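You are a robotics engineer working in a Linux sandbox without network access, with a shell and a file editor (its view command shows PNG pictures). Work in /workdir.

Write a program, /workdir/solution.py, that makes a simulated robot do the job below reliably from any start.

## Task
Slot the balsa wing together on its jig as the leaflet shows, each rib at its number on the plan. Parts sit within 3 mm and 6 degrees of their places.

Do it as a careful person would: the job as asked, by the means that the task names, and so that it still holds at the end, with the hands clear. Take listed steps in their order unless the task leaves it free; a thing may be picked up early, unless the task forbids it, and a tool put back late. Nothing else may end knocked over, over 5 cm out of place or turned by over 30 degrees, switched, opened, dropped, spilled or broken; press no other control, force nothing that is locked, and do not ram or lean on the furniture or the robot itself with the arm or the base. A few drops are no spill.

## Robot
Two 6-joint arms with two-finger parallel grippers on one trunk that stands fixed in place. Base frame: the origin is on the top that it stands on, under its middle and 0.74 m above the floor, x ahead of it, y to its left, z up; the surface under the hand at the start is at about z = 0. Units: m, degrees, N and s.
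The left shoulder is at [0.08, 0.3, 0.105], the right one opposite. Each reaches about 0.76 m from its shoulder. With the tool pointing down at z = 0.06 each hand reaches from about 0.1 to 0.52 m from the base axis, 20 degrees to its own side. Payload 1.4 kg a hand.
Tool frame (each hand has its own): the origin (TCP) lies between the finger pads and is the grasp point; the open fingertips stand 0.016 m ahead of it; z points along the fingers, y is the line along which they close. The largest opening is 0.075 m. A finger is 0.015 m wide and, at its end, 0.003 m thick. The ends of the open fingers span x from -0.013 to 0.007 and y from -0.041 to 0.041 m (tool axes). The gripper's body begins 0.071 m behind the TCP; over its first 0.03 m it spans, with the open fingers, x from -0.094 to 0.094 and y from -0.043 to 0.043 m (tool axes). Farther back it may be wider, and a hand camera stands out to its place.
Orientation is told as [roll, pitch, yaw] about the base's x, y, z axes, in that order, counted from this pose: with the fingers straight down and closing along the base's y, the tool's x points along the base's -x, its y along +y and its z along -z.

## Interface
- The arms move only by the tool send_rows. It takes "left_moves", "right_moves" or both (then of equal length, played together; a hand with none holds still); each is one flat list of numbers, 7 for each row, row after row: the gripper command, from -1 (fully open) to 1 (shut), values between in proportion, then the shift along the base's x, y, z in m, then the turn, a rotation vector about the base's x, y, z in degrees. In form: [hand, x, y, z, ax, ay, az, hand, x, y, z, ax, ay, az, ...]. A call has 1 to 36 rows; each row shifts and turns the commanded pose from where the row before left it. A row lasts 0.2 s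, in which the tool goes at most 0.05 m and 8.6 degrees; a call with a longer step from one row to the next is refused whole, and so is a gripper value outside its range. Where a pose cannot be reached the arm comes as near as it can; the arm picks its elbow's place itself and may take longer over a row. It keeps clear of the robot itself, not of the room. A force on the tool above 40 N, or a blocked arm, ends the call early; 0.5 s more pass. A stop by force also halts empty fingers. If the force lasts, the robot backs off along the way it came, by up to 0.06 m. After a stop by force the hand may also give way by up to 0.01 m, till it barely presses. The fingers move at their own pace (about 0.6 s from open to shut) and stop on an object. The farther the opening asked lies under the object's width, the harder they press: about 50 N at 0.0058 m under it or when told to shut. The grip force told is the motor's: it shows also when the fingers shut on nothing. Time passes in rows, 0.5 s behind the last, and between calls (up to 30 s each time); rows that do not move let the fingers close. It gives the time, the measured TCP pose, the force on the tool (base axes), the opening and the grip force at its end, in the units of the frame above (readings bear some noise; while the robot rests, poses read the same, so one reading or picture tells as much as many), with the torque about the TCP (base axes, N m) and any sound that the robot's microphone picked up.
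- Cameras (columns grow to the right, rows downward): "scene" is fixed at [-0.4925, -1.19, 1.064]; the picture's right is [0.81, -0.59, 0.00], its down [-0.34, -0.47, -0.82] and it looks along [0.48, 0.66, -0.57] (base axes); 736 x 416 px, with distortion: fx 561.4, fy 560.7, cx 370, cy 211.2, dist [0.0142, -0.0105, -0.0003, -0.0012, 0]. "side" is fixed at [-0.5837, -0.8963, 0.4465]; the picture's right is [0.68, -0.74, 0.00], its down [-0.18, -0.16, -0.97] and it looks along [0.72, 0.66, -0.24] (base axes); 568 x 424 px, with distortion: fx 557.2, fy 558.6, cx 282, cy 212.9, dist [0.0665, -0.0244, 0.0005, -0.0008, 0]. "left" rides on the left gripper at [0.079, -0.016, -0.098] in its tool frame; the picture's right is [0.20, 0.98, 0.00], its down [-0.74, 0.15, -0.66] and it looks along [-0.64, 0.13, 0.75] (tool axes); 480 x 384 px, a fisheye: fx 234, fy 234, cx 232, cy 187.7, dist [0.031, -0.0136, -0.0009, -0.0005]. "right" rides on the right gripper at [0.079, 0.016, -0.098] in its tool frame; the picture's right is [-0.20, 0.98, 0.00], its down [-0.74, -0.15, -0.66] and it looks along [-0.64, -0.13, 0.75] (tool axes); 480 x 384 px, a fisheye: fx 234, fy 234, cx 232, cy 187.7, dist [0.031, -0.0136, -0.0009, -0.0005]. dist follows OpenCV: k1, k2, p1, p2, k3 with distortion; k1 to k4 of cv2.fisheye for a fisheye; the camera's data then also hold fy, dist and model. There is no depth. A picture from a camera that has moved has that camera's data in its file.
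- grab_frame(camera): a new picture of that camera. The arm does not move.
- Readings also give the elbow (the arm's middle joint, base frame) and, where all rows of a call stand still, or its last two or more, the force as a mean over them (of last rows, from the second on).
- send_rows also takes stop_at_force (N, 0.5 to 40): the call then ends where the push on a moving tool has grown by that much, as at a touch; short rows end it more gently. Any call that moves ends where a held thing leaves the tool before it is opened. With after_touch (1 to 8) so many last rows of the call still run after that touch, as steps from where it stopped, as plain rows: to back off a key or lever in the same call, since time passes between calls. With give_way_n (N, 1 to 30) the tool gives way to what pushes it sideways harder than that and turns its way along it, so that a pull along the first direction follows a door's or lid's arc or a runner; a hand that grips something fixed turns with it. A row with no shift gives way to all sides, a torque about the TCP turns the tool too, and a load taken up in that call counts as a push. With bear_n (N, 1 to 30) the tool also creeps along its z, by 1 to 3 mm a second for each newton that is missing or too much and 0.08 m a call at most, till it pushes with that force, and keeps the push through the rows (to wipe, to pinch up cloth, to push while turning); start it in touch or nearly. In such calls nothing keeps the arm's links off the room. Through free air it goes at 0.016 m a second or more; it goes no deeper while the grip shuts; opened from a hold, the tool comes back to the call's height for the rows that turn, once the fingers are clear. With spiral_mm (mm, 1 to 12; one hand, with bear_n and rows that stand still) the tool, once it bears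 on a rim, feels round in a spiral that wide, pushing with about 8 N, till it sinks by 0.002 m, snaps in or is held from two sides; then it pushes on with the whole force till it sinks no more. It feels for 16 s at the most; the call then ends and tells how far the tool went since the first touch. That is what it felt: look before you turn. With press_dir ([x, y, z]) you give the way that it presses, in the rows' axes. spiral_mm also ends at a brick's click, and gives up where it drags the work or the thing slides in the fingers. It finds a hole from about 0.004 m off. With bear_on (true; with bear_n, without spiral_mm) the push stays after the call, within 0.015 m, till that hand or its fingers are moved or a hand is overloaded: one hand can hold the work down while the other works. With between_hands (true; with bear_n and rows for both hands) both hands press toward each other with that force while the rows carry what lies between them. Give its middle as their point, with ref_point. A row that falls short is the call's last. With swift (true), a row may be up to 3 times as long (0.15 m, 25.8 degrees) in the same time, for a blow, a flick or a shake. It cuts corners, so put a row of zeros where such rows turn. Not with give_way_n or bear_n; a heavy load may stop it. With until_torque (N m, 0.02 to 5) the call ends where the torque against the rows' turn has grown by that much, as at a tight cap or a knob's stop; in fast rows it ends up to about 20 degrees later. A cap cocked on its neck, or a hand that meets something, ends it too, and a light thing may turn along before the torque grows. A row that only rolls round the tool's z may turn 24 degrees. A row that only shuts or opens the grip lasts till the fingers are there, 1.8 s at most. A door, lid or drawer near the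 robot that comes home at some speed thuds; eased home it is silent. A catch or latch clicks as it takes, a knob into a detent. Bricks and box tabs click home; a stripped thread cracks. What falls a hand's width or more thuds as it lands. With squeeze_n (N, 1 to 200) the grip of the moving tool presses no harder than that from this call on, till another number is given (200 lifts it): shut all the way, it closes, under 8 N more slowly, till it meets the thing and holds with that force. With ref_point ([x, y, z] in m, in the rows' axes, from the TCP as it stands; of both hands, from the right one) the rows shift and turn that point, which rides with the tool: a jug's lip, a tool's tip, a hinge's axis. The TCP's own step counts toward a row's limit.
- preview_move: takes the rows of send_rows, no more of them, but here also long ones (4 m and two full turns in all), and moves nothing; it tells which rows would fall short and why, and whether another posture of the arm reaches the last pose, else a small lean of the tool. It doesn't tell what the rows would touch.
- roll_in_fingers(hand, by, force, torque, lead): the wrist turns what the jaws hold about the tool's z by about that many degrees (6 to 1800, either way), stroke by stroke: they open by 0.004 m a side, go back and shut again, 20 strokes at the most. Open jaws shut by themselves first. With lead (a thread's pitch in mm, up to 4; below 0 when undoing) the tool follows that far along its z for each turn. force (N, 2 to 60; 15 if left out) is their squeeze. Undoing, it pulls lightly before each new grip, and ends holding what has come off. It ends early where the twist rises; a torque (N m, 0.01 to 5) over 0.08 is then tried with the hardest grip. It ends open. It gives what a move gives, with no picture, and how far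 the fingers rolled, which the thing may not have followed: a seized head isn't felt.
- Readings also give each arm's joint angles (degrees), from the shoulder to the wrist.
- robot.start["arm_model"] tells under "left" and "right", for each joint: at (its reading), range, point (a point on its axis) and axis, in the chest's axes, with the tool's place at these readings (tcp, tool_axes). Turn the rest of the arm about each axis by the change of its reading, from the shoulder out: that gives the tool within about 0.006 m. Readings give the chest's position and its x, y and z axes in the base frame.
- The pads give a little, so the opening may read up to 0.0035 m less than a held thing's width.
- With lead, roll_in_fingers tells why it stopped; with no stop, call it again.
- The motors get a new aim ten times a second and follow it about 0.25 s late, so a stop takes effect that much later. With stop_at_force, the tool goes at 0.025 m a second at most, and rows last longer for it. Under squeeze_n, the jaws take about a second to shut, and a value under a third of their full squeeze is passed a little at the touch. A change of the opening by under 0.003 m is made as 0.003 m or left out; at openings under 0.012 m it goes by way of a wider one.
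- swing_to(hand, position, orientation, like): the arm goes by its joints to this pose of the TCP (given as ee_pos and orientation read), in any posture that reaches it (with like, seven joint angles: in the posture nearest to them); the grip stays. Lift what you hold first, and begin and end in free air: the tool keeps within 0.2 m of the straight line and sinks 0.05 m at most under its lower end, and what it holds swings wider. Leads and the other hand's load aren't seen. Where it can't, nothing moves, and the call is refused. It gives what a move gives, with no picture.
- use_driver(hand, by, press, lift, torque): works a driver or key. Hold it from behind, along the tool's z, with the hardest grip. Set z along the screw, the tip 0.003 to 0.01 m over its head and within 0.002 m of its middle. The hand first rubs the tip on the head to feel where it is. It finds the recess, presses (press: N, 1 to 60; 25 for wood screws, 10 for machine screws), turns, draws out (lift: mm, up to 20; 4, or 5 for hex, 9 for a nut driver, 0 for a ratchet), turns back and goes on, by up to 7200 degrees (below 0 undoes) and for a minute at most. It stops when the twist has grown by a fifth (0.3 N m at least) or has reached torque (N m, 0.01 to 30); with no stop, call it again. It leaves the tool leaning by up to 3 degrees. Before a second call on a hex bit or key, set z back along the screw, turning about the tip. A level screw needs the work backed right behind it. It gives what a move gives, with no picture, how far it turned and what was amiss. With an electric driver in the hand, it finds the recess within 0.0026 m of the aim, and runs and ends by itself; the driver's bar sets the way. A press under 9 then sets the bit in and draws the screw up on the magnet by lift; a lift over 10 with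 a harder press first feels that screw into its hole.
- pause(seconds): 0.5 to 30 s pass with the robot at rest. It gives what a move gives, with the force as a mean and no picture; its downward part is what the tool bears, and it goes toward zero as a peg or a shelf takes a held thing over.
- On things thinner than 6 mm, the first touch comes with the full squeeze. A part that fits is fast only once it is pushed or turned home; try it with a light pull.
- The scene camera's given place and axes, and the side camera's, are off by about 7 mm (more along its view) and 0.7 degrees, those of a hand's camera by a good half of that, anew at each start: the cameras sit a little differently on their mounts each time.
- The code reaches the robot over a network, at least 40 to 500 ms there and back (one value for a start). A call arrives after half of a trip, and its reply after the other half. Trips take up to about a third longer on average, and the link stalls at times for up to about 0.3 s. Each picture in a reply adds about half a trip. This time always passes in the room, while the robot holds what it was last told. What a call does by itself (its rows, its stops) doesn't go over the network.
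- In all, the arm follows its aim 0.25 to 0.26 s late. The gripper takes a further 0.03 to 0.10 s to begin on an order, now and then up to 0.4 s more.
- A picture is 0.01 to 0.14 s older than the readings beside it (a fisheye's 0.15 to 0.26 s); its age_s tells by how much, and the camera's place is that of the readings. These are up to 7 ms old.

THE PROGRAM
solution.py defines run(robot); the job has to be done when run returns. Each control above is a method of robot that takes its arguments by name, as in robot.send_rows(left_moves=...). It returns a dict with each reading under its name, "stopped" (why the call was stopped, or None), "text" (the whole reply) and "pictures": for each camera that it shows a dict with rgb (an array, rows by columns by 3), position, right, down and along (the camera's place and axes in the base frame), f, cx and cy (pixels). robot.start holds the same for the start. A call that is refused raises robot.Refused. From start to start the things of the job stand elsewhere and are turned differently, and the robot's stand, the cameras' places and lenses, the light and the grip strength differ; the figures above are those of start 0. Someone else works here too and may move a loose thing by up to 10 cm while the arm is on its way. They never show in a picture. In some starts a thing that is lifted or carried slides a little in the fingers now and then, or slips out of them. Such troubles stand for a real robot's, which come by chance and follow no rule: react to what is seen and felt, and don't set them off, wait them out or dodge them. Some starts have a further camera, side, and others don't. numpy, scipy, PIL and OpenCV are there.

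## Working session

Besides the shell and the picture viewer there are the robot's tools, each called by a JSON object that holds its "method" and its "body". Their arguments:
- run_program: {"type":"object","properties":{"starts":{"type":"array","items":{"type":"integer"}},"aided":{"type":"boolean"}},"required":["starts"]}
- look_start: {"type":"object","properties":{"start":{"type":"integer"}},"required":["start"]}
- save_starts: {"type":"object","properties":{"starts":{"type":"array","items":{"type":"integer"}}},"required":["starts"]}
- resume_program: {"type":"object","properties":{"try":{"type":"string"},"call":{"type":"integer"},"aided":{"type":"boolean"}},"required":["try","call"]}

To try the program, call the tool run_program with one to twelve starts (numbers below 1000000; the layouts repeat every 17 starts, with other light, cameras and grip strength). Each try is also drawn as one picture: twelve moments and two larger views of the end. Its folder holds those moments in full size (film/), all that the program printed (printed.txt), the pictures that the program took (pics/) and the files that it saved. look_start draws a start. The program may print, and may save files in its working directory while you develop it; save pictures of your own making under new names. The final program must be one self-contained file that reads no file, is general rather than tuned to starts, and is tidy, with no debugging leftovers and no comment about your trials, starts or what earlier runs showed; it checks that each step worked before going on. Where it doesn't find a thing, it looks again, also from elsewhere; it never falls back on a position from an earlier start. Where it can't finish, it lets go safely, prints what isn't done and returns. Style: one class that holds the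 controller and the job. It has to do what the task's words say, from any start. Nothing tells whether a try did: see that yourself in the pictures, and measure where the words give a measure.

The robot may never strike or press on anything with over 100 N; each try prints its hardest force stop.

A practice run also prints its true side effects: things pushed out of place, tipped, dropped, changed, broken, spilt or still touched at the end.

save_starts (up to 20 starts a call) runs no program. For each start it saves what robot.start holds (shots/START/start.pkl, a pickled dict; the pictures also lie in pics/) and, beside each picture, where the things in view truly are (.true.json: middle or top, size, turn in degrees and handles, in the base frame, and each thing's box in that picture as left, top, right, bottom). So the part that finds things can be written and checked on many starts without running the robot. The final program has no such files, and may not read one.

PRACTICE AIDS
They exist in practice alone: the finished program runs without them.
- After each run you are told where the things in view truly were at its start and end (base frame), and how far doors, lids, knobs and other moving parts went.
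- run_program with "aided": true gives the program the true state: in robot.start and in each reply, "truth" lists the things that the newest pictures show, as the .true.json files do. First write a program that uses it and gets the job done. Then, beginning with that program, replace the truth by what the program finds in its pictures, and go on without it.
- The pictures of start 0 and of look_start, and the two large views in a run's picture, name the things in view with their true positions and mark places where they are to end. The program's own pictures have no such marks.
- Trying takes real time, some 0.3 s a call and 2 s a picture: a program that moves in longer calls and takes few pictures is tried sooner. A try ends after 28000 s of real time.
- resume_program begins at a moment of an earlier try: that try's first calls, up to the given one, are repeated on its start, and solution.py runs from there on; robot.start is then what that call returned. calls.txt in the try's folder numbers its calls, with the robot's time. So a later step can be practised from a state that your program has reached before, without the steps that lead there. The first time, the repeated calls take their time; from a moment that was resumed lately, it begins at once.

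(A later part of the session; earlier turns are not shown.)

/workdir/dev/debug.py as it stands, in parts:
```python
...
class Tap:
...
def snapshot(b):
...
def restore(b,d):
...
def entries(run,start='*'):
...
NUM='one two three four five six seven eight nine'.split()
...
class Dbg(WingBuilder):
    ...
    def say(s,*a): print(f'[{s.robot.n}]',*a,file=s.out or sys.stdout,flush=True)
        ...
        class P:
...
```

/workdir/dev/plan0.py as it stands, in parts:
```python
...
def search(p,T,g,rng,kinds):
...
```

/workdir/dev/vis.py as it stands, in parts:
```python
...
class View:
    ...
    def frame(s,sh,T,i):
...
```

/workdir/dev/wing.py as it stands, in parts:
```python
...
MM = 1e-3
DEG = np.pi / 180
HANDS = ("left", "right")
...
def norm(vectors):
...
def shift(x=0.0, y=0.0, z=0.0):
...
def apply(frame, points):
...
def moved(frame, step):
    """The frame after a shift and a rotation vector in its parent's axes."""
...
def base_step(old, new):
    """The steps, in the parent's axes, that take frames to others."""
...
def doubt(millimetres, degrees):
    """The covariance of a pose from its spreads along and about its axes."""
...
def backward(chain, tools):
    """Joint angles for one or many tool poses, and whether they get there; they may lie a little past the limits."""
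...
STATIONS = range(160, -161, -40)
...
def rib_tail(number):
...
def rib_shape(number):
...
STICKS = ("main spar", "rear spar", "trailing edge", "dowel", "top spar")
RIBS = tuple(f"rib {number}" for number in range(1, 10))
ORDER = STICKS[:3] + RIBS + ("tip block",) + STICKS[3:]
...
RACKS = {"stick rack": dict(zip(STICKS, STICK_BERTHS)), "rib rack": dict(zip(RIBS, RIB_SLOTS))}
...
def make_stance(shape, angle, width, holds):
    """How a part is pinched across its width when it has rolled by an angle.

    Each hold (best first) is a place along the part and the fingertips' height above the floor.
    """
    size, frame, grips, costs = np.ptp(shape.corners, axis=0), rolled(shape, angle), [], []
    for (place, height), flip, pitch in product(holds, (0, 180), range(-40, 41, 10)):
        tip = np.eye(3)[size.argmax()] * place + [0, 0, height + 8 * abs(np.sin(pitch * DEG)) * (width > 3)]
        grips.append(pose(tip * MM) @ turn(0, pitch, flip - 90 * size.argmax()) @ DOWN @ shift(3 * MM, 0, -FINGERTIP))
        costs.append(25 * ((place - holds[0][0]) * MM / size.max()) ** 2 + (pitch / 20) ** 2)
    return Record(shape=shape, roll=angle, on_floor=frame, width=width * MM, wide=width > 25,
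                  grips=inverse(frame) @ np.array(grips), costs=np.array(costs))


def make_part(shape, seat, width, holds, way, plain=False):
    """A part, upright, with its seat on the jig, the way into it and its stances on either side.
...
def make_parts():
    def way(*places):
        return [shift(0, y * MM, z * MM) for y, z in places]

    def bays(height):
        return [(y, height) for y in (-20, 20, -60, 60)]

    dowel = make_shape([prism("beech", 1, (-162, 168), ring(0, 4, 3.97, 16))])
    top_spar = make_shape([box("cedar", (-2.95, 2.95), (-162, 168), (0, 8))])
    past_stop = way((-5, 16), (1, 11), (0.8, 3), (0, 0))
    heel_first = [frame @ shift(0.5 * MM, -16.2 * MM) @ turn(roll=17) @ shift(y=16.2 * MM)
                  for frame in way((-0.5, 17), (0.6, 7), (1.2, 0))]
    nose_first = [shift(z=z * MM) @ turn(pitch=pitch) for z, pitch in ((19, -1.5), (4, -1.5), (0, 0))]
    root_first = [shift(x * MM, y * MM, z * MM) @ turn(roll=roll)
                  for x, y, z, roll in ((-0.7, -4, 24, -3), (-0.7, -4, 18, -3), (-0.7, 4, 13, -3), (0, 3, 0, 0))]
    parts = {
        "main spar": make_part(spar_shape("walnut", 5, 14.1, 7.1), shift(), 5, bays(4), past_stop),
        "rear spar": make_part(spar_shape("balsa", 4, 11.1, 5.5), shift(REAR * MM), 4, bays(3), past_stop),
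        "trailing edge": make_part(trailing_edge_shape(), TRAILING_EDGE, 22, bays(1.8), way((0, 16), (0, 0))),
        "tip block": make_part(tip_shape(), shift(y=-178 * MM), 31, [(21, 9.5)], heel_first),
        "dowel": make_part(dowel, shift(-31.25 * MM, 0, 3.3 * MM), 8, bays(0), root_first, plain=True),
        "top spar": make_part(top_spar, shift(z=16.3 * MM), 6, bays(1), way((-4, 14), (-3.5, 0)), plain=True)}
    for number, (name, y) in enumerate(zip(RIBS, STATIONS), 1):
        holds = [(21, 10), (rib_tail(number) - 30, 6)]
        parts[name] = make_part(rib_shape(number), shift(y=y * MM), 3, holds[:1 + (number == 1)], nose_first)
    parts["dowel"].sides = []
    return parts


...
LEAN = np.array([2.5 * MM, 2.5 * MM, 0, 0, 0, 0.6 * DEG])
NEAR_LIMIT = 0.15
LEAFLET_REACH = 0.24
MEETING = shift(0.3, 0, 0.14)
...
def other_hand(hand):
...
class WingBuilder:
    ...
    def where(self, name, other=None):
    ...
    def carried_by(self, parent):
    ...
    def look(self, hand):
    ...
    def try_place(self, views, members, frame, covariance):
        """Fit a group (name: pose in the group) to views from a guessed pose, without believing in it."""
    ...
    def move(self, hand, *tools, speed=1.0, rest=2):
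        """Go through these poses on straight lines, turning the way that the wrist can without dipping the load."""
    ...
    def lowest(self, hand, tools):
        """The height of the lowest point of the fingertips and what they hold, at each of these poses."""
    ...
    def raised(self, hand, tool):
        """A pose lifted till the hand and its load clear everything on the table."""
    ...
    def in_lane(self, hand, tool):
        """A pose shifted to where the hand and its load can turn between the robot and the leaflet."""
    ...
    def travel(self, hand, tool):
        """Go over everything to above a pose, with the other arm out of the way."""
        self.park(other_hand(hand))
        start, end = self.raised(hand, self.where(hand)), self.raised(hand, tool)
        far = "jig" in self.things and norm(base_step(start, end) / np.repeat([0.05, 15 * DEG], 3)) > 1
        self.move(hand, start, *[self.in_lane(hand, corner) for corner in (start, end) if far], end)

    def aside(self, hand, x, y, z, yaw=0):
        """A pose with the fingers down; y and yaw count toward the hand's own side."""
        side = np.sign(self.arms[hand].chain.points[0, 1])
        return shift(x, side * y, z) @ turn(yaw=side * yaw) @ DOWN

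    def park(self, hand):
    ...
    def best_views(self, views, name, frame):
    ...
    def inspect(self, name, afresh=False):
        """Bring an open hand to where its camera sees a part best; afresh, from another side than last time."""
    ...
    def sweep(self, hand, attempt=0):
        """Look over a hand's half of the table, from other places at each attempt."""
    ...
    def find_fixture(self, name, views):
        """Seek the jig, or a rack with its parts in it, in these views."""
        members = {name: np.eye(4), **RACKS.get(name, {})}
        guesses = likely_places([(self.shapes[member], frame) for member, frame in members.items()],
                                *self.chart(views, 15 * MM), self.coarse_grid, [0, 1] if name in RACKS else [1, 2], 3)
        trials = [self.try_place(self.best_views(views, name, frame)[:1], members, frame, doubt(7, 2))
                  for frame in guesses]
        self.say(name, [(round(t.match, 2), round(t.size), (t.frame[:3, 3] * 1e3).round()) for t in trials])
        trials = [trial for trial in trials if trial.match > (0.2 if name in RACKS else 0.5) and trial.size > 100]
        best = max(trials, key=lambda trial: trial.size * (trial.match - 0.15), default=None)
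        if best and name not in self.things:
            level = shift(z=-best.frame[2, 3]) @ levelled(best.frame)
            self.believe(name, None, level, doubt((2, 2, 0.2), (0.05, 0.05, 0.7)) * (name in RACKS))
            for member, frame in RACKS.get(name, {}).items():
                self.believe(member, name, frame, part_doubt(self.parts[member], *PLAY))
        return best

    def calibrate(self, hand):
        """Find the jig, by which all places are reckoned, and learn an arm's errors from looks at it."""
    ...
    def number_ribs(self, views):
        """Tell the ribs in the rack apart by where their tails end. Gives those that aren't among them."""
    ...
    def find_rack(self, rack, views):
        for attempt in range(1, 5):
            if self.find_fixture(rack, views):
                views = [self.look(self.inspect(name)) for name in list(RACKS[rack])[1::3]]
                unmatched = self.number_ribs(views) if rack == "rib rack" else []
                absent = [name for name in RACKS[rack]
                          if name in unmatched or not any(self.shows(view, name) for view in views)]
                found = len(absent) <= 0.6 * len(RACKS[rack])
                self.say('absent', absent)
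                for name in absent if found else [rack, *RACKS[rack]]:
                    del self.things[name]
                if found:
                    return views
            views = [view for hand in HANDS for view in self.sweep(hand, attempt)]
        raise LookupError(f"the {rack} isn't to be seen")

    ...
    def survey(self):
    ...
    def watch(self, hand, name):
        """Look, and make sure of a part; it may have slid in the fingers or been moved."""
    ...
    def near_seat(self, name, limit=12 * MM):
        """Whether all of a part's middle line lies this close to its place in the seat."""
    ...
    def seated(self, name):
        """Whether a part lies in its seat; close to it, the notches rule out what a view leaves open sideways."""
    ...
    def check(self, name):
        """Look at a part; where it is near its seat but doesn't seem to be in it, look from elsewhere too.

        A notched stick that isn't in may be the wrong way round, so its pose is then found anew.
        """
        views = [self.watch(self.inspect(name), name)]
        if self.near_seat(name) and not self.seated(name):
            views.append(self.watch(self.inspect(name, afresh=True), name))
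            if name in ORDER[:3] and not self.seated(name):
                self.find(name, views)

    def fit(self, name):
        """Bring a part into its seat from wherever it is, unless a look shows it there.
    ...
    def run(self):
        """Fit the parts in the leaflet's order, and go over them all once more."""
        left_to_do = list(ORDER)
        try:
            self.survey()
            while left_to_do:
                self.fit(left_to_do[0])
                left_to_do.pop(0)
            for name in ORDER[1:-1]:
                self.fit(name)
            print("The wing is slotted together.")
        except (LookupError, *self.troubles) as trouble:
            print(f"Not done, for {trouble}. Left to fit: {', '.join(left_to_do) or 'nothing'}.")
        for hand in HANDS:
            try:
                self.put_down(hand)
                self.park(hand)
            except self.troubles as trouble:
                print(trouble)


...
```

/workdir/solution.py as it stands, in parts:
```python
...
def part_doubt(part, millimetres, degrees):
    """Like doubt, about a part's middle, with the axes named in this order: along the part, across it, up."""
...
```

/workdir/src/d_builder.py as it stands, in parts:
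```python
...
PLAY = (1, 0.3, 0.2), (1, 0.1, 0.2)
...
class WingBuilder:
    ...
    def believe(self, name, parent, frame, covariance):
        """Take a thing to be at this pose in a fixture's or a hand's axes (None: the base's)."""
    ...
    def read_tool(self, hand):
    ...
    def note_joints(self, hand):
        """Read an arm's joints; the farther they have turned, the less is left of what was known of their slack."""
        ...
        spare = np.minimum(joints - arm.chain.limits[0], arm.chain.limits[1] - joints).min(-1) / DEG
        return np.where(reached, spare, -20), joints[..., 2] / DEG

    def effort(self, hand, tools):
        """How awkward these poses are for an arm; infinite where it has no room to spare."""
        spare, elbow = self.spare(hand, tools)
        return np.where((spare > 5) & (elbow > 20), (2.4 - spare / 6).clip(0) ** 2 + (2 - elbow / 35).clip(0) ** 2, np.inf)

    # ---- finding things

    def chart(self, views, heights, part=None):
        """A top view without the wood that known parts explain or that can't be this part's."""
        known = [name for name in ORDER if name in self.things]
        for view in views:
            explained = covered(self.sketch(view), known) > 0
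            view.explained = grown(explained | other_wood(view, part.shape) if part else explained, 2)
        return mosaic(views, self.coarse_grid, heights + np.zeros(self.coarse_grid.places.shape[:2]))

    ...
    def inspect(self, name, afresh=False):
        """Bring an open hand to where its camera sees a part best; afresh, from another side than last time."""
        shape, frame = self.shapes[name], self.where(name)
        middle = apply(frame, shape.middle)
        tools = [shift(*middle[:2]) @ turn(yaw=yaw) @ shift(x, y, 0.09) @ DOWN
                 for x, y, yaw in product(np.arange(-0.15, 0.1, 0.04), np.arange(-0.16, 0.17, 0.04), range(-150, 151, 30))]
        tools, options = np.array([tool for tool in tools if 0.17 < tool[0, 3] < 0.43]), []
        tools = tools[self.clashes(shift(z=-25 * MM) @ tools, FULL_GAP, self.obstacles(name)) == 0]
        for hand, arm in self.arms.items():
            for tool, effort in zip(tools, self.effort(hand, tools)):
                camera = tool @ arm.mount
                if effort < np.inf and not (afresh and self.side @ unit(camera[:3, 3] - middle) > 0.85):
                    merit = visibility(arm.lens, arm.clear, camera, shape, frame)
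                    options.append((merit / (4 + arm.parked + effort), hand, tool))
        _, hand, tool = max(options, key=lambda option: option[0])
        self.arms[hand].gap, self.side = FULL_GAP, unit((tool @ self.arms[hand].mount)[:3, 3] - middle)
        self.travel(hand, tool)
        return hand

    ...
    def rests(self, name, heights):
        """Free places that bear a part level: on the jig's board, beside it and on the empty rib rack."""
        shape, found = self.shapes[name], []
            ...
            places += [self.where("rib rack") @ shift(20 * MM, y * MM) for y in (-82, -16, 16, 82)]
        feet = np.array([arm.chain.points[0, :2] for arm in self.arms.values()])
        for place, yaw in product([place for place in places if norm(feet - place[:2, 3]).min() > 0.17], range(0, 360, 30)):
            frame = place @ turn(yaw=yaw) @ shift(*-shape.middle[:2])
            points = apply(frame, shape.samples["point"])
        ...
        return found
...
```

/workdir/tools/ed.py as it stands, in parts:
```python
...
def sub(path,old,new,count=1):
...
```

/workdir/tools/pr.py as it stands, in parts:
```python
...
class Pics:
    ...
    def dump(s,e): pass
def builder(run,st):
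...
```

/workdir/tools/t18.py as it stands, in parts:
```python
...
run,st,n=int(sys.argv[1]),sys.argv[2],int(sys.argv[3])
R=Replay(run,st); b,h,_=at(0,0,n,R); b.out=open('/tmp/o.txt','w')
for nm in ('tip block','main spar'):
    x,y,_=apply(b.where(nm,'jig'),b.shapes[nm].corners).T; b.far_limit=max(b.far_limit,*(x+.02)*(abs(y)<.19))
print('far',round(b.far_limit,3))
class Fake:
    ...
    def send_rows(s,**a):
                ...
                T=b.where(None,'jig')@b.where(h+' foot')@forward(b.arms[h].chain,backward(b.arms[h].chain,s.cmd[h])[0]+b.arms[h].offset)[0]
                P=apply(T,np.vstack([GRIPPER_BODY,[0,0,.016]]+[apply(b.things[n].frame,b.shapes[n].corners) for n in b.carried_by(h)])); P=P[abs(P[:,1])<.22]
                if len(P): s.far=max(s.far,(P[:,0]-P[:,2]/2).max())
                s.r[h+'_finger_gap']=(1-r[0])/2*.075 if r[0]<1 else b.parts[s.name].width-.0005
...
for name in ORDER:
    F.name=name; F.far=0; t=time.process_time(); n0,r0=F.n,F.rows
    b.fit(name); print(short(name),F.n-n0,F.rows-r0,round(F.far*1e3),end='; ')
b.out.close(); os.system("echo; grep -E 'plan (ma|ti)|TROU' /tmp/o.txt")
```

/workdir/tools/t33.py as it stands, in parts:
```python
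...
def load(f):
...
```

```bash
cd /workdir && cat tools/ev.py && cat > /tmp/r9b.py <<'E'
import sys,re; sys.path[:0]=['/workdir/dev','/workdir/tools']
from debug import *
for f in sorted(glob.glob('/workdir/runs/0[23]*/log.pkl')):
    run,st=re.search(r'(\d+)_start(\d+)',f).groups()
    if int(run) not in (21,22,31,32): continue
    L=open(f[:-7]+'dbg.txt').read().splitlines()
    N=[[int(re.match(r'\[(\d+)',l)[1]) for l in L if k in l][:1] for k in ('] plan tip block','] plan dowel','] plan top spar')]
    if not all(N): continue
    E=entries(int(run),st); tr={}; z=[]
    for e in E:
        if e['kind']=='snap': continue
        for t in e['r'].get('truth') or []: tr[t['name']]=t
        if [e['n']] in N: z.append(tr['number nine rib']['tilt'])
    print(run,st,z,'end',''.join(str(tr[f'number {k} rib']['tilt']) for k in NUM),'tip',tr['wing tip block']['tilt'],end=' | ')
print(tr['number nine rib'])
E
python /tmp/r9b.py
```

```text
# moves of things that no hand holds, and stops
import sys,re; sys.path[:0]=['/workdir/dev','/workdir/tools']
from debug import *
run=int(sys.argv[1]); INV={v:k for k,v in TRUE.items()}
for d in sorted(glob.glob(f'/workdir/runs/{run:03d}_start*')):
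    st=d.split('start')[1]; last={}; held=set(); out=[]
    for e in entries(run,st):
        if e['kind']=='snap':
            for k,t in e['d']['things'].items():
                if t.parent in HANDS and k in TRUE: last.pop(TRUE[k],None); held={TRUE[k]}
            continue
        r=e['r']
        if r.get('stopped'): out.append(f"[{e['n']}] STOP {r['stopped'][:90]}")
        if e['kind']=='send_rows' and all(r[h+'_finger_force']<5 for h in HANDS) and held:
            last.pop(held.pop(),None)
        if e['kind']!='grab_frame': continue
        for t in r.get('truth') or []:
            n=t['name']
            if n in last and n not in held and (norm(np.subtract(t['centre'],last[n][1]['centre']))>.0035 or abs(t['tilt']-last[n][1]['tilt'])>8 and 'dowel' not in n):
                out.append(f"[{last[n][0]}-{e['n']}] {INV.get(n,n)} {last[n][1]['centre']} -> {t['centre']} yaw {t['yaw']} tilt {t['tilt']}")
            last[n]=e['n'],t
    print(st,*out[:8],sep='\n   ')
021 138 [0, 3, 0] end 000000000 tip 0 | 021 139 [0, 3, 0] end 000000001 tip 0 | 021 140 [0, 5, 0] end 000000001 tip 0 | 021 141 [0, 6, 0] end 000000000 tip 0 | 021 143 [0, 5, 0] end 000000000 tip 0 | 021 144 [0, 0, 0] end 000000000 tip 0 | 021 145 [0, 0, 0] end 000000001 tip 0 | 021 146 [0, 2, 0] end 000000000 tip 0 | 021 147 [0, 4, 0] end 000000000 tip 0 | 021 152 [0, 2, 0] end 000000000 tip 0 | 021 154 [0, 5, 0] end 000000002 tip 0 | 022 200 [0, 6, 0] end 000000000 tip 0 | 022 201 [0, 0, 0] end 000000001 tip 0 | 022 202 [0, 6, 0] end 000000000 tip 0 | 022 203 [0, 0, 0] end 000000000 tip 0 | 022 204 [0, 4, 0] end 000000000 tip 0 | 022 205 [0, 0, 0] end 000000000 tip 0 | 022 206 [0, 2, 0] end 000000000 tip 0 | 022 207 [0, 3, 0] end 000000001 tip 0 | 022 208 [0, 4, 0] end 000000000 tip 0 | 022 209 [0, 2, 0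] end 000000000 tip 0 | 022 210 [0, 2, 0] end 000000000 tip 0 | 022 211 [0, 0, 0] end 000000000 tip 0 | 031 220 [0, 3, 0] end 000000001 tip 0 | 031 311 [0, 0, 0] end 000000000 tip 0 | 031 312 [0, 0, 0] end 000000000 tip 0 | 031 324 [0, 5, 0] end 000000001 tip 0 | 031 327 [0, 0, 0] end 100000002 tip 0 | 031 332 [0, 6, 0] end 000000000 tip 0 | 031 336 [0, 0, 0] end 000000000 tip 0 | 031 364 [0, 1, 0] end 000000001 tip 0 | 031 374 [0, 1, 0] end 000000000 tip 0 | 031 387 [0, 0, 0] end 000000000 tip 0 | 031 408 [0, 0, 0] end 000000000 tip 0 | 032 101 [0, 4, 0] end 000000000 tip 0 | 032 102 [0, 3, 0] end 000000000 tip 0 | 032 118 [0, 0, 0] end 000000000 tip 0 | 032 121 [0, 3, 0] end 000000001 tip 0 | 032 353 [0, 3, 0] end 000000000 tip 0 | 032 361 [0, 3, 0] end 000000002 tip 0 | 032 500 [0, 6, 0] end 000000000 tip 0 | 032 501 [0, 0, 0] end 000000000 tip 0 | 032 502 [0, 3, 0] end 000000000 tip 0 | 032 503 [0, 0, 0] end 000000001 tip 0 | 032 504 [0, 4, 0] end 000000000 tip 0 | 032 505 [0, 6, 0] end 000000000 tip 0 | {'name': 'number nine rib', 'centre': [0.286, -0.17, 0.024], 'size': [0.003, 0.107, 0.024], 'yaw': -90.0, 'tilt': 0, 'foot_top_z': [0.012, 0.036]}
```

```bash
cd /workdir && cp -r src src_033 && ./mk && ls shots | tr '\n' ' ' | cut -c1-300; echo; ls shots | grep -E '^(2|6)' | tr '\n' ' '; grep -n "def likely_places" -A32 src/c_vision.py; grep -n "def slide_scores" -A16 src/c_vision.py; grep -n "def bare_spots" -A16 src/c_vision.py; grep -n "def visibility" -A14 src/c_vision.py
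```

```text
0 1 10 11 12 13 14 15 16 2 3 300 301 302 303 304 305 306 307 308 309 310 311 312 313 314 315 316 317 318 319 320 321 322 323 324 325 326 327 328 329 330 331 332 333 334 335 336 337 338 339 340 341 342 343 344 345 346 347 348 349 350 351 352 353 354 355 356 357 358 359 360 361 362 363 364 365 366 367

2 6 608 611 385:def likely_places(placed, chart, known, grid, channels, count):
386-    """The level poses at which these shapes explain a mosaic better than chance does, best first."""
387-    half = int(max(norm(apply(frame, shape.corners)[:, :2]).max() for shape, frame in placed) / grid.cell) + 8
388-    span = (-(half + 1 / 3) * grid.cell, (half + 0.5) * grid.cell)
389-    heights, colours = from_above(placed, make_grid(span, span, grid.cell / 3))
390-    model = cv2.GaussianBlur(traits(np.log(colours[..., 0] / colours[..., 2]), -np.log(colours).mean(2)), (0, 0), 2)
391-    model, near = (1.5 * model[1::3, 1::3, channels]).clip(0, 1), grown(heights > 0, 12)[1::3, 1::3, None]
392-    kernels = np.dstack([2 * (model - 0.15), (0.15 ** 2 - model ** 2).sum(2)]) * near
393-    layers = cv2.split(np.dstack([chart[..., channels] * known[..., None], known]))
394-    found = []
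395-    for yaw in np.arange(0, 360, 2 if half * grid.cell > 0.15 else 5):
396-        turned = cv2.warpAffine(kernels, cv2.getRotationMatrix2D((half, half), -yaw, 1), kernels.shape[:2])
397-        scores = sum(cv2.filter2D(layer, -1, kernel, borderType=cv2.BORDER_CONSTANT)
398-                     for layer, kernel in zip(layers, cv2.split(turned)))
399-        for _ in range(3):
400-            cell = np.unravel_index(scores.argmax(), scores.shape)
401-            found.append((scores[cell], shift(*grid.places[cell]) @ turn(yaw=yaw)))
402-            scores[norm(grid.places - grid.places[cell]) < 0.03] = 0
403-    best = []
404-    for score, frame in sorted(found, key=lambda item: -item[0]):
405-        steps = [own_step(frame, other) for other in best]
406-        if score > 0 and len(best) < count and all(norm(s[:3]) > 0.03 or norm(s[3:]) > 30 * DEG for s in steps):
407-            best.append(frame)
408-    return best
409-
410-
300:def slide_scores(view, marks, frame, slides):
301-    """How well a stick's ends and notches agree with the picture after each of these slides along its length."""
302-    scores = np.zeros(len(slides))
303-    crosswise = marks and chosen(marks, abs(unit(marks["along"])[:, 1]) < 0.9)
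304-    bare = view.clear & ~grown(view.traits[..., 0] > 0.5, 2)
305-    for index, slide in enumerate(slides if marks and len(crosswise["size"]) else ()):
306-        slid = frame @ shift(y=slide)
307-        offsets, quality, _ = edge_candidates(view, crosswise, slid, 1)
308-        scores[index] = ((quality / (1 + offsets ** 2)).max(1) @ crosswise["size"]
309-                         - lookup(bare, project(view.lens, apply(slid, marks["point"]))) @ marks["size"] / 2)
310-    return scores
311-
312-
313-def bare_spots(view, drawing, name):
314-    """For each pixel at which a part is drawn: whether the picture shows no wood there, or mostly the wrong wood."""
315-    wooden = drawing.light[..., 0].clip(None, drawing.ceiling[0]) > 2 * drawing.light[..., 2]
316-    drawn = (covered(drawing, [name]) > 0.7) & wooden & view.clear
313:def bare_spots(view, drawing, name):
314-    """For each pixel at which a part is drawn: whether the picture shows no wood there, or mostly the wrong wood."""
315-    wooden = drawing.light[..., 0].clip(None, drawing.ceiling[0]) > 2 * drawing.light[..., 2]
316-    drawn = (covered(drawing, [name]) > 0.7) & wooden & view.clear
317-    wrong = other_wood(view, drawing.placed[name][0])[drawn].sum() > 0.6 * drawn.sum()
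318-    return ~grown((view.traits[..., 0] > 0.5) | (view.light.max(2) < 2), 1)[drawn] | wrong
319-
320-
321-def fit_wood(views, shape, frame, covariance, ground):
322-    """Shift and turn a shape till it lies, in all views, within wood that nothing else explains, and not below the ground."""
323-    random, step, scatter = np.random.default_rng(0), np.zeros(6), np.eye(6)
324-    points, root = random.permutation(shape.samples["point"])[:200], np.linalg.cholesky(covariance)
325-    maps = [cv2.GaussianBlur(np.where(view.clear & ~view.explained, 2 * view.traits[..., 0] - 1, -0.2), (0, 0), 1.5)
326-            for view in views]
327-    for _ in range(14):
328-        tries = random.multivariate_normal(step, scatter, 200)
329-        steps = (tries @ root.T)[:, None]
345:def visibility(lens, clear, camera, shape, frame):
346-    """How well a camera sees a shape: all of it, from near by and from its side."""
347-    frame = inverse(camera) @ frame
348-    points = apply(frame, shape.samples["point"][::5])
349-    side = abs(unit(apply(frame, shape.middle)) @ frame[:3, np.ptp(shape.corners, axis=0)[:2].argmin()])
350-    return lookup(clear, project(lens, points)).mean() ** 3 * (0.4 + min(side, 0.55)) / norm(points).mean()
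351-
352-
353-# --------------------------------------------------------------- top views
354-
355-def make_grid(x, y, cell):
356-    places = np.stack(np.meshgrid(np.arange(*x, cell), np.arange(*y, cell)), -1)
357-    return Record(places=places, origin=places[0, 0], cell=cell)
358-
359-
```

{"method": "save_starts", "body": {"starts": [600,601,602,603,604,605,606,607,609,610]}}

```text
shots/600: start.pkl, pics/000_scene.true.json, pics/000_right.true.json, pics/000_left.true.json, pics/000_side.true.json
shots/601: start.pkl, pics/000_scene.true.json, pics/000_right.true.json, pics/000_left.true.json, pics/000_side.true.json
shots/602: start.pkl, pics/000_scene.true.json, pics/000_right.true.json, pics/000_left.true.json, pics/000_side.true.json
shots/603: start.pkl, pics/000_scene.true.json, pics/000_right.true.json, pics/000_left.true.json, pics/000_side.true.json
shots/604: start.pkl, pics/000_scene.true.json, pics/000_right.true.json, pics/000_left.true.json, pics/000_side.true.json
shots/605: start.pkl, pics/000_scene.true.json, pics/000_right.true.json, pics/000_left.true.json, pics/000_side.true.json
shots/606: start.pkl, pics/000_scene.true.json, pics/000_right.true.json, pics/000_left.true.json, pics/000_side.true.json
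shots/607: start.pkl, pics/000_scene.true.json, pics/000_right.true.json, pics/000_left.true.json, pics/000_side.true.json
shots/609: start.pkl, pics/000_scene.true.json, pics/000_right.true.json, pics/000_left.true.json, pics/000_side.true.json
shots/610: start.pkl, pics/000_scene.true.json, pics/000_right.true.json, pics/000_left.true.json, pics/000_side.true.json
```

```bash
cd /workdir && cat > tools/t44.py <<'E'
# racks: scores of look-alikes on common views, and the rack's own match in the close looks
import sys; sys.path[:0]=['/workdir/dev','/workdir/tools']
from pr import *
for a in sys.argv[1:]:
    run,st=map(int,a.split(':')); b,R=builder(run,st); b.out=open(os.devnull,'w'); views=[]; out=[a]
    for h in HANDS: b.calibrate(h); views+=b.sweep(h)
    for rack,pitch in zip(reversed(RACKS),(33,40)):
        best=b.find_fixture(rack,views); members={rack:np.eye(4),**RACKS[rack]}
        keep={n:b.things.pop(n) for n in members}; V=b.best_views(views,rack,best.frame)
        for k in (1,2):
            T=[b.try_place(V[:k],members,best.frame@shift(y=s*pitch*MM),doubt(4,1)) for s in (-1,0,1)]
            out.append('/'.join(f'{t.match*100:.0f}' for t in T))
        b.things.update(keep); close=[b.look(b.inspect(n)) for n in list(RACKS[rack])[1::3]]
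        out.append('own '+','.join(f'{v.fits[rack].match*100:.0f}' for v in close if v.fits.get(rack))+' |')
        if rack=='rib rack': b.number_ribs(close)
        views+=close
    print(*out,flush=True)
E
(python tools/t44.py 33:608 33:600 33:601 33:602 33:603 33:604 33:605 31:311 31:312 31:324 31:327 31:332 > /tmp/a.txt 2>&1 &) ; time python tools/t44.py 33:606 33:607 33:609 33:610 33:611 31:336 31:364 31:374 31:387 31:408 32:353 32:361 > /tmp/b.txt 2>&1; sleep 15; cat /tmp/a.txt /tmp/b.txt
```

```text
33:608 37/42/39 38/42/39 own 57,54,48 | 25/26/38 24/26/34 own 5,6 |
33:600 42/48/44 45/46/43 own 57,58,49 | 22/30/20 23/31/22 own 30,35 |
33:601 38/43/40 40/43/40 own 59,58,52 | 28/41/30 28/37/28 own 32,31 |
33:602 37/43/39 40/43/39 own 55,58,51 | 27/41/30 30/42/33 own 34,34 |
33:603 41/48/43 44/46/42 own 57,40,49 | 29/42/29 30/43/31 own 34,37 |
33:604 40/45/41 41/45/41 own 48,58,54 | 27/41/31 27/37/28 own 34,33 |
33:605 40/47/42 43/45/41 own 61,54,44 | 29/42/26 30/42/30 own 35,36 |
31:311 41/48/43 44/45/41 own 61,59,47 | 23/34/26 22/31/21 own 33,32 |
31:312 42/47/43 43/47/43 own 62,57,54 | 30/43/32 29/39/29 own 32,33 |
31:324 41/49/44 44/46/43 own 59,53,50 | 29/41/28 30/42/31 own 32,31 |
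31:327 37/42/38 39/43/40 own 41,58,55 | 26/42/28 30/43/31 own 39,57 |
31:332 39/44/40 41/45/41 own 39,53,47 | 34/41/34 29/41/31 own 34,36 |
33:606 42/50/45 46/48/44 own 47,61,51 | 39/57/39 41/57/41 own 40,34 |
33:607 46/51/46 47/47/43 own 42,58,52 | 40/55/38 41/56/42 own 39,35 |
33:609 38/43/39 39/43/39 own 56,57,50 | 28/41/30 28/38/28 own 33,34 |
33:610 39/44/40 40/44/41 own 55,55,54 | 34/48/37 38/51/41 own 35,39 |
33:611 39/44/40 41/44/40 own 50,57,51 | 17/30/18 18/28/18 own 33,34 |
31:336 39/44/40 40/43/40 own 61,59,56 | 30/35/28 29/39/31 own 34,34 |
31:364 38/42/39 39/42/39 own 60,58,51 | 30/36/29 26/37/26 own 32,34 |
31:374 39/48/43 44/47/43 own 58,41,52 | 33/46/32 32/44/32 own 36,41 |
31:387 38/43/40 40/43/41 own 61,58,54 | 29/35/29 26/36/29 own 34,35 |
31:408 43/50/45 46/47/43 own 58,58,50 | 34/47/31 32/45/33 own 34,38 |
32:353 37/41/39 38/40/37 own 58,58,56 | 24/27/24 21/29/22 own 31,33 |
32:361 39/43/39 41/43/40 own 48,60,54 | 24/38/25 25/37/26 own 37,56 |
real	5m2.511s
user	4m55.841s
sys	0m1.366s
```

```bash
cd /workdir && cat > /tmp/e1.py <<'E'
import sys; sys.path.insert(0,'/workdir/tools')
from ed import *
sub(D,'''        """Seek the jig, or a rack with its parts in it, in these views."""
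''','''        """Seek the jig, or a rack with its parts in it, in these views.

        The sticks look much alike one notch farther on, so those places are weighed against each other in the same views.
        """
''')
sub(D,'''        if best and name not in self.things:
            level =''','''        if best and name == "stick rack":
            views = self.best_views(views, name, best.frame)[:2]
            best = max((self.try_place(views, members, best.frame @ shift(y=notches * STATIONS.step * MM), doubt(4, 1))
                        for notches in (-1, 0, 1)), key=lambda trial: trial.match)
        if best and name not in self.things:
            level =''')
sub(D,'''                found = len(absent) <= 0.6 * len(RACKS[rack])
                self.say('absent', absent)
''','''                itself = self.try_place(views, {rack: np.eye(4)}, self.where(rack), doubt(1, 0.3))
                found = itself.match > 0.17 and len(absent) <= 0.6 * len(RACKS[rack])
                self.say('absent', absent, round(itself.match, 2))
''')
sub(D,'''        A notched stick that isn't in may be the wrong way round, so its pose is then found anew.
        """
        views = [self.watch(self.inspect(name), name)]
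        if self.near_seat(name) and not self.seated(name):''','''        A notched stick that isn't in may be the wrong way round or a notch off, so its pose is then found anew.
        """
        views = [self.watch(self.inspect(name), name)]
        if self.near_seat(name, 30 * MM) and not self.seated(name):''')
sub(D,'''        """Go over everything to above a pose, with the other arm out of the way."""
        self.park(other_hand(hand))
        start, end = self.raised(hand, self.where(hand)), self.raised(hand, tool)
        far = "jig" in self.things and norm(base_step(start, end) / np.repeat([0.05, 15 * DEG], 3)) > 1
        self.move(hand, start, *[self.in_lane(hand, corner) for corner in (start, end) if far], end)
''','''        """Go over everything to above a pose, with the other arm out of the way.

        A stick is carried with its far end up, where the leaflet leaves more room.
        """
        self.park(other_hand(hand))
        start, end = self.raised(hand, self.where(hand)), self.raised(hand, tool)
        far = "jig" in self.things and norm(base_step(start, end) / np.repeat([0.05, 15 * DEG], 3)) > 1
        tilt = FAR_END_UP * any(name in STICKS for name in self.carried_by(hand))
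        lane = [self.raised(hand, moved(self.in_lane(hand, corner), tilt)) for corner in (start, end) if far]
        self.move(hand, start, *lane, end)
''')
sub(D,'''NEAR_LIMIT = 0.15
''','''FAR_END_UP = np.array([15 * MM, 0, 0, 0, -20 * DEG, 0])
NEAR_LIMIT = 0.15
''')
sub(D,'''        """Fit the parts in the leaflet's order, and go over them all once more."""
        left_to_do = list(ORDER)
        try:
            self.survey()
            while left_to_do:
                self.fit(left_to_do[0])
                left_to_do.pop(0)
''','''        """Fit the parts in the leaflet's order. Go over the ribs before a stick is laid on them, and over all at the end."""
        left_to_do = list(ORDER)
        try:
            self.survey()
            for name in ORDER:
                for rib in RIBS if self.parts[name].plain else ():
                    self.fit(rib)
                self.fit(name)
                left_to_do.remove(name)
''')
sub(B,'''        costs.append(25 * ((place - holds[0][0]) * MM / size.max()) ** 2 + (pitch / 20) ** 2)
''','''        costs.append(25 * ((place - holds[0][0]) * MM / size.max()) ** 2 + (height > holds[0][1]) + (pitch / 20) ** 2)
''')
sub(B,'''    for number, (name, y) in enumerate(zip(RIBS, STATIONS), 1):
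        holds = [(21, 10), (rib_tail(number) - 30, 6)]
        parts[name] = make_part(rib_shape(number), shift(y=y * MM), 3, holds[:1 + (number == 1)], nose_first)
''','''    clear_of_blocks = {1: [(rib_tail(1) - 30, 6)], 9: [(14, 17.5)]}
    for number, (name, y) in enumerate(zip(RIBS, STATIONS), 1):
        holds = [(21, 10), *clear_of_blocks.get(number, ())]
        parts[name] = make_part(rib_shape(number), shift(y=y * MM), 3, holds, nose_first)
''')
E
python - <<'E'
import re
s=open('/workdir/tools/t18.py').read()
s=s.replace("; P=P[abs(P[:,1])<.22]\n","; Q=apply(b.where('jig'),P); Q=Q[Q[:,2]<.16]; s.col=min([s.col]+[norm(Q[:,:2]-[.08,y]).min(initial=1) for y in (-.3,.3)]); s.low=min(s.low,b.lowest(h,b.where('jig')@T)) if norm(r[1:3])>.012 else s.low; P=P[abs(P[:,1])<.25]\n")
s=s.replace("F.far=0;","F.far=0; F.col=F.low=1;").replace("round(F.far*1e3),end","'far',round(F.far*1e3),'col',round(F.col*1e3),'low',round(F.low*1e3),end")
s=s.replace("    b.fit(name); print(","    b.fit(name)\n    if name in STICKS: print(")
open('/workdir/tools/t18.py','w').write(s)
E
for s in 101 118 500 503; do grep -m1 -B1 'plan main' runs/032_start$s/dbg.txt | cut -c1-60; grep -B400 -m1 'plan main' runs/032_start$s/dbg.txt | grep look | tail -1 | cut -c1-20; done; echo BEFORE; python tools/t18.py 14 2 55; python /tmp/e1.py && ./mk && echo AFTER && python tools/t18.py 14 2 55
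```

```text
[51] state main spar [-24.59 -22.45   0.3   -0.03   0.1  -41
[51] plan main spar left grip 4 fetch [0 0] 0.0 direct 0.0 N
[51]   look l ji:75/
[51] state main spar [-24.53 -22.55   0.21  -0.31  -0.48 -41
[51] plan main spar left grip 4 fetch [0 0] 0.0 direct 0.0 N
[51]   look l ji:67/
[49] state main spar [  26.42    2.54   -0.06   -0.01   -0.0
[49] plan main spar left grip 13 fetch [0 0] 0.0 direct inf 
[49]   look l ji:81/
[50] state main spar [ 14.95 -18.49  -0.15   0.06  -0.02  12
[50] plan main spar right grip 13 fetch [0 0] 0.0 direct 0.0
[50]   look r ji:73/
BEFORE

[0] plan main spar left grip 4 fetch [0 0] 0.0 direct 0.0 None
[332] plan tip block right grip 7 fetch [9 0] 4.2 direct inf (array([ 276.43, -216.58,   13.19]), 118)
[354] plan tip block right grip 4 fetch [0 0] 0.0 direct 0.0 None
far 0.155
masp 20 120 far 178 col 133 low 55; resp 20 131 far 187 col 101 low 55; tred 20 150 far 161 col 120 low 55; do 22 172 far 169 col 107 low 55; tosp 21 144 far 167 col 86 low 55; AFTER

[0] plan main spar left grip 4 fetch [0 0] 0.0 direct 0.0 None
[332] plan tip block right grip 7 fetch [9 0] 4.2 direct inf (array([ 276.43, -216.58,   13.19]), 118)
[354] plan tip block right grip 4 fetch [0 0] 0.0 direct 0.0 None
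far 0.155
masp 20 121 far 135 col 133 low 55; resp 20 135 far 146 col 107 low 50; tred 20 152 far 132 col 120 low 54; do 22 173 far 139 col 107 low 50; tosp 21 146 far 132 col 86 low 51; 
```

```bash
cd /workdir && python - <<'E' > /tmp/lay.txt
import glob,re
seen={}
for f in sorted(glob.glob('/workdir/runs/0[23]*/dbg.txt')):
    run,st=map(int,re.search(r'(\d+)_start(\d+)',f).groups())
    if run not in (21,22,31,32): continue
    L=open(f).read().splitlines(); i=[k for k,l in enumerate(L) if 'plan main' in l]
    if i: seen[st%17]=(run,st,int(re.match(r'\[(\d+)',[l for l in L[:i[0]] if ' look ' in l][-1])[1]))
for k in sorted(seen): print(*seen[k])
E
wc -l /tmp/lay.txt; sed -i 's/^for name in ORDER:/for name in (STICKS if len(sys.argv)>4 else ORDER):/; s#/tmp/o.txt#/tmp/o%s.txt#g; s#open(./tmp/o%s.txt.,#open("/tmp/o%s.txt"%st,#; s#os.system("echo; grep -E .plan (ma|ti)|TROU. /tmp/o%s.txt")#print(flush=True); os.system("grep TROU /tmp/o%s.txt"%st)#' tools/t18.py; sed -i "s/^print('far',round(b.far_limit,3))/print(int(st)%17,round(b.far_limit,3),end=' ')/" tools/t18.py; time (cat /tmp/lay.txt | xargs -P2 -L1 sh -c 'python tools/t18.py $0 $1 $2 s 2>&1 | cat')
```

```text
17 /tmp/lay.txt
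1 0.241 masp 20 128 far 107 col 201 low 55; resp 20 143 far 169 col 128 low 50; tred 20 151 far 166 col 145 low 54; do 21 147 far 166 col 135 low 52; tosp 21 146 far 167 col 135 low 50; 
0 0.219 masp 21 184 far 155 col 130 low 55; resp 21 148 far 160 col 121 low 52; tred 20 152 far 142 col 129 low 54; do 21 147 far 156 col 124 low 51; tosp 21 147 far 144 col 122 low 52; 
3 0.218 masp 21 157 far 274 col 21 low 48; resp 20 134 far 179 col 114 low 49; tred 20 139 far 149 col 103 low 55; do 21 145 far 151 col 102 low 50; tosp 21 145 far 152 col 97 low 49; 
2 0.155 masp 20 132 far 130 col 133 low 55; resp 20 135 far 141 col 106 low 50; tred 20 152 far 127 col 125 low 53; do 21 148 far 139 col 111 low 50; tosp 21 146 far 126 col 89 low 51; 
4 0.233 masp 20 142 far 179 col 97 low 55; resp 21 154 far 184 col 111 low 46; tred 20 137 far 180 col 110 low 50; do 21 156 far 172 col 127 low 48; tosp 21 154 far 177 col 99 low 49; 
5 0.223 masp 20 147 far 120 col 122 low 54; resp 20 133 far 274 col 119 low 52; tred 20 139 far 146 col 107 low 54; do 21 146 far 152 col 105 low 53; tosp 21 146 far 149 col 101 low 53; 
6 0.243 masp 21 184 far 188 col 161 low 54; resp 21 147 far 180 col 130 low 52; tred 20 147 far 166 col 134 low 55; do 21 146 far 168 col 127 low 53; tosp 21 146 far 167 col 109 low 53; 
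7 0.23 masp 40 291 far 139 col 134 low 54; resp 20 133 far 180 col 117 low 54; tred 20 139 far 154 col 130 low 54; do 21 146 far 155 col 123 low 54; tosp 21 154 far 156 col 103 low 53; 
8 0.22 masp 21 185 far 145 col 139 low 54; resp 21 148 far 159 col 116 low 53; tred 20 152 far 146 col 126 low 54; do 21 147 far 156 col 120 low 53; tosp 21 146 far 145 col 119 low 53; 
9 0.219 masp 20 151 far 181 col 73 low 54; resp 20 142 far 181 col 107 low 52; tred 20 137 far 160 col 122 low 55; do 21 145 far 159 col 121 low 52; tosp 21 155 far 162 col 97 low 52; 
10 0.155 masp 20 119 far 49 col 207 low 55; resp 21 148 far 145 col 107 low 54; tred 20 139 far 133 col 106 low 53; do 21 147 far 131 col 100 low 54; tosp 21 147 far 133 col 97 low 54; 
11 0.236 masp 20 142 far 275 col 128 low 55; resp 20 141 far 162 col 115 low 54; tred 20 137 far 159 col 123 low 54; do 21 146 far 158 col 116 low 54; tosp 21 154 far 158 col 113 low 54; 
12 0.224 masp 21 156 far 275 col 125 low 49; resp 20 142 far 166 col 110 low 50; tred 20 136 far 160 col 109 low 53; do 21 155 far 153 col 99 low 50; tosp 21 154 far 156 col 97 low 50; 
13 0.236 masp 21 158 far 209 col 156 low 54; resp 20 135 far 181 col 114 low 52; tred 20 144 far 156 col 136 low 55; do 21 147 far 161 col 132 low 53; tosp 21 148 far 159 col 115 low 51; 
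14 0.247 masp 20 138 far 219 col 141 low 54; resp 20 135 far 180 col 123 low 48; tred 20 147 far 169 col 129 low 55; do 21 146 far 171 col 130 low 50; tosp 21 146 far 171 col 107 low 50; 
15 0.22 masp 20 134 far 275 col 101 low 51; resp 20 134 far 180 col 113 low 51; tred 20 143 far 145 col 127 low 54; do 21 144 far 158 col 119 low 54; tosp 21 146 far 150 col 103 low 52; 
16 0.194 masp 20 136 far 111 col 130 low 54; resp 20 142 far 185 col 105 low 53; tred 20 136 far 158 col 128 low 52; do 21 155 far 156 col 128 low 52; tosp 21 156 far 156 col 120 low 52; 
real	0m52.649s
user	1m34.203s
sys	0m6.428s
```

```bash
cd /workdir && python - <<'E'
s=open('/workdir/tools/t18.py').read()
s=s.replace("                if len(P): s.far=","                if os.environ.get('TR')==s.name and b.carried_by(h) and (norm(r[1:4])>.008 or norm(r[4:])>4.5): print(s.n,h[0],(apply(b.where('jig')@T@b.things[s.name].frame,b.parts[s.name].spine[[0,-1]])*1e3).round().astype(int).ravel(),(backward(b.arms[h].chain,s.cmd[h])[0]/DEG).round())\n                if len(P): s.far=")
open('/workdir/tools/t18.py','w').write(s)
E
sed -n '4p;17p' /tmp/lay.txt; TR='main spar' python tools/t18.py $(sed -n 4p /tmp/lay.txt) s | awk 'NR%2==1'; TR='rear spar' python tools/t18.py $(sed -n 17p /tmp/lay.txt) s
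```

```text
22 207 50
32 118 51
3 0.218 10 l [539 219  50 196 207  51] [11. 24. 89. 65. 89. 13.]
11 l [529 218 102 189 208  61] [12. 15. 93. 63. 90. 14.]
11 l [503 218 179 181 208  62] [ 14.  -2. 103.  57.  92.  15.]
11 l [498 141 167 182 213  56] [ 23.   1. 102.  56.  95.  10.]
11 l [484  65 156 193 216  56] [32.  6. 98. 57. 98.  5.]
11 l [463  -7 142 214 214  58] [ 40.  11.  94.  58. 100.  -2.]
11 l [434 -74 124 244 204  60] [ 47.  17.  89.  58. 101.  -9.]
11 l [ 401 -131  103  278  186   61] [ 52.  23.  84.  58. 103. -17.]
11 l [ 365 -181   79  316  159   62] [ 57.  30.  78.  59. 104. -25.]
11 l [ 320 -202   65  312  141   62] [ 60.  33.  73.  64.  99. -29.]
11 l [ 271 -202   62  260  141   62] [ 61.  35.  70.  73.  88. -27.]
12 l [ 271 -202   44  260  141   44] [ 61.  35.  73.  69.  88. -27.]
13 l [ 270 -205   41  265  138   30] [ 61.  34.  76.  66.  87. -28.]
masp 21 157 far 274 col 21 low 48; resp 20 134 far 179 col 114 low 49; tred 20 139 far 149 col 103 low 55; do 21 145 far 151 col 102 low 50; tosp 21 145 far 152 col 97 low 49; 
16 0.194 masp 20 136 far 111 col 130 low 54; 29 l [539 377  48 198 340  51] [-5. 29. 84. 71. 93.  1.]
29 l [539 376  61 198 341  62] [-5. 28. 82. 73. 93.  1.]
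30 l [529 377  99 190 340  61] [-6. 19. 89. 68. 91. -0.]
30 l [517 377 138 185 340  60] [-8. 10. 95. 64. 89. -1.]
30 l [502 376 176 181 341  60] [ -9.   2. 101.  61.  88.  -2.]
30 l [503 336 171 179 342  59] [ -4.   1. 102.  60.  89.  -4.]
30 l [502 299 168 179 343  59] [  1.   1. 103.  60.  91.  -6.]
30 l [498 262 163 182 343  59] [  5.   1. 104.  60.  92.  -8.]
30 l [493 223 158 187 343  59] [ 10.   1. 104.  60.  94. -10.]
30 l [485 187 152 194 343  60] [ 15.   1. 104.  60.  95. -12.]
30 l [476 152 145 203 341  60] [ 20.   2. 105.  59.  96. -14.]
30 l [465 118 138 214 338  60] [ 24.   3. 105.  59.  98. -16.]
30 l [452  86 130 226 334  60] [ 28.   4. 105.  58.  99. -19.]
30 l [438  52 121 241 327  60] [ 33.   5. 104.  57. 100. -21.]
30 l [422  23 112 257 319  61] [ 37.   7. 104.  56. 101. -24.]
30 l [406  -5 102 274 309  61] [ 41.   9. 104.  55. 103. -27.]
30 l [389 -30  92 292 297  61] [ 44.  11. 103.  54. 104. -30.]
30 l [371 -54  81 310 283  61] [ 48.  12. 102.  53. 105. -33.]
30 l [354 -76  70 329 266  61] [ 51.  15. 101.  52. 106. -36.]
30 l [346 -76  66 323 266  62] [ 49.  18.  96.  59. 101. -37.]
30 l [340 -76  63 316 266  61] [ 48.  21.  91.  65.  96. -38.]
30 l [335 -76  61 308 266  61] [ 46.  25.  86.  71.  92. -39.]
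31 l [335 -76  51 308 266  51] [ 46.  25.  87.  69.  92. -39.]
31 l [335 -76  43 308 266  43] [ 46.  26.  89.  68.  92. -39.]
31 l [335 -76  34 308 266  34] [ 46.  26.  91.  66.  92. -39.]
32 l [334 -78  39 313 264  28] [ 46.  25.  91.  64.  90. -40.]
resp 20 142 far 185 col 105 low 53; tred 20 136 far 158 col 128 low 52; do 21 155 far 156 col 128 low 52; tosp 21 156 far 156 col 120 low 52; 
```

```bash
cd /workdir && sed "s/^                if len(P): s.far=/                if s.col<.06 and not hasattr(s,'k'): s.k=1; print('COL',s.n,h,s.cmd[h][:3,3],(b.where('jig')@T)[:3,3],backward(b.arms[h].chain,s.cmd[h]))\n&/" tools/t18.py > /tmp/t18b.py; python /tmp/t18b.py 22 207 50 s; sed -i 's/s.col<.06/s.col<.08/' /tmp/t18b.py;  python /tmp/t18b.py $(sed -n 10p /tmp/lay.txt) s
```

```text
3 0.218 COL 1 right [ 0.18 -0.24  0.09] [ 0.18 -0.25  0.09] (array([ 0.61, -0.36,  2.26,  1.24,  1.56, -0.43]), True)
masp 21 157 far 274 col 21 low 48; resp 20 134 far 179 col 114 low 49; tred 20 139 far 149 col 103 low 55; do 21 145 far 151 col 102 low 50; tosp 21 145 far 152 col 97 low 49; 
9 0.219 COL 1 left [0.25 0.21 0.09] [0.24 0.21 0.09] (array([ 0.56, -0.08,  2.05,  1.15,  1.58, -0.55]), True)
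masp 20 151 far 181 col 73 low 54; resp 20 142 far 181 col 107 low 52; tred 20 137 far 160 col 122 low 55; do 21 145 far 159 col 121 low 52; tosp 21 155 far 162 col 97 low 52; 
```

```bash
cd /workdir && cat > /tmp/e2.py <<'E'
import sys; sys.path.insert(0,'/workdir/tools')
from ed import *
sub(D,'''    # ---- finding things
''','''    def off_the_feet(self, places):
        """Those of these poses that aren't close to where an arm stands."""
        feet = np.array([arm.chain.points[0, :2] for arm in self.arms.values()])
        return [place for place in places if norm(feet - place[:2, 3]).min() > 0.17]

    # ---- finding things
''')
sub(D,"np.array([tool for tool in tools if 0.17 < tool[0, 3] < 0.43]), []","np.array([tool for tool in self.off_the_feet(tools) if 0.17 < tool[0, 3] < 0.43]), []")
sub(D,'''        feet = np.array([arm.chain.points[0, :2] for arm in self.arms.values()])
        for place, yaw in product([place for place in places if norm(feet - place[:2, 3]).min() > 0.17], range(0, 360, 30)):
''','''        for place, yaw in product(self.off_the_feet(places), range(0, 360, 30)):
''')
E
grep -q off_the_feet src/d_builder.py || python /tmp/e2.py; ./mk; grep -c "off_the_feet\|FAR_END_UP" src/d_builder.py; cat dev/stub.py; cat > /tmp/s611.py <<'E'
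import sys; sys.path[:0]=['/workdir/dev','/workdir/tools']
from pr import *
b,R=builder(33,611); b.out=open(os.devnull,'w'); b.survey(); del b.send,b.snap
pickle.dump(snapshot(b),open('/workdir/dev/s611.pkl','wb')); print(b.far_limit)
E
python /tmp/s611.py; cat > dev/stub_r9.py <<'E'
import sys; sys.path.insert(0,'/workdir/dev')
from debug import *
def run(robot):
    class P:
        start=pickle.load(open('/workdir/shots/611/start.pkl','rb')); Refused=robot.Refused
        def __getattr__(s,k): return getattr(robot,k)
    b=Dbg(Tap(P())); restore(b,pickle.load(open('/workdir/dev/s611.pkl','rb'))); b.out=open('dbg.txt','w'); b.reading=robot.start
    for h in HANDS: b.arms[h].command=b.read_tool(h); b.note_joints(h); b.arms[h].parked=False
    for n in ORDER[:-2]: b.believe(n,'jig',b.parts[n].seat,part_doubt(b.parts[n],*PLAY))
    for n in [*RIBS,'dowel',*RIBS,'top spar',*ORDER[1:-1]]: b.fit(n)
    for h in HANDS: b.park(h)
E
cp dev/stub_r9.py solution.py
```

```text
5
import sys; sys.path.insert(0,'/workdir/dev')
from debug import *
def run(robot): go(robot)
0.19361810640751473
```

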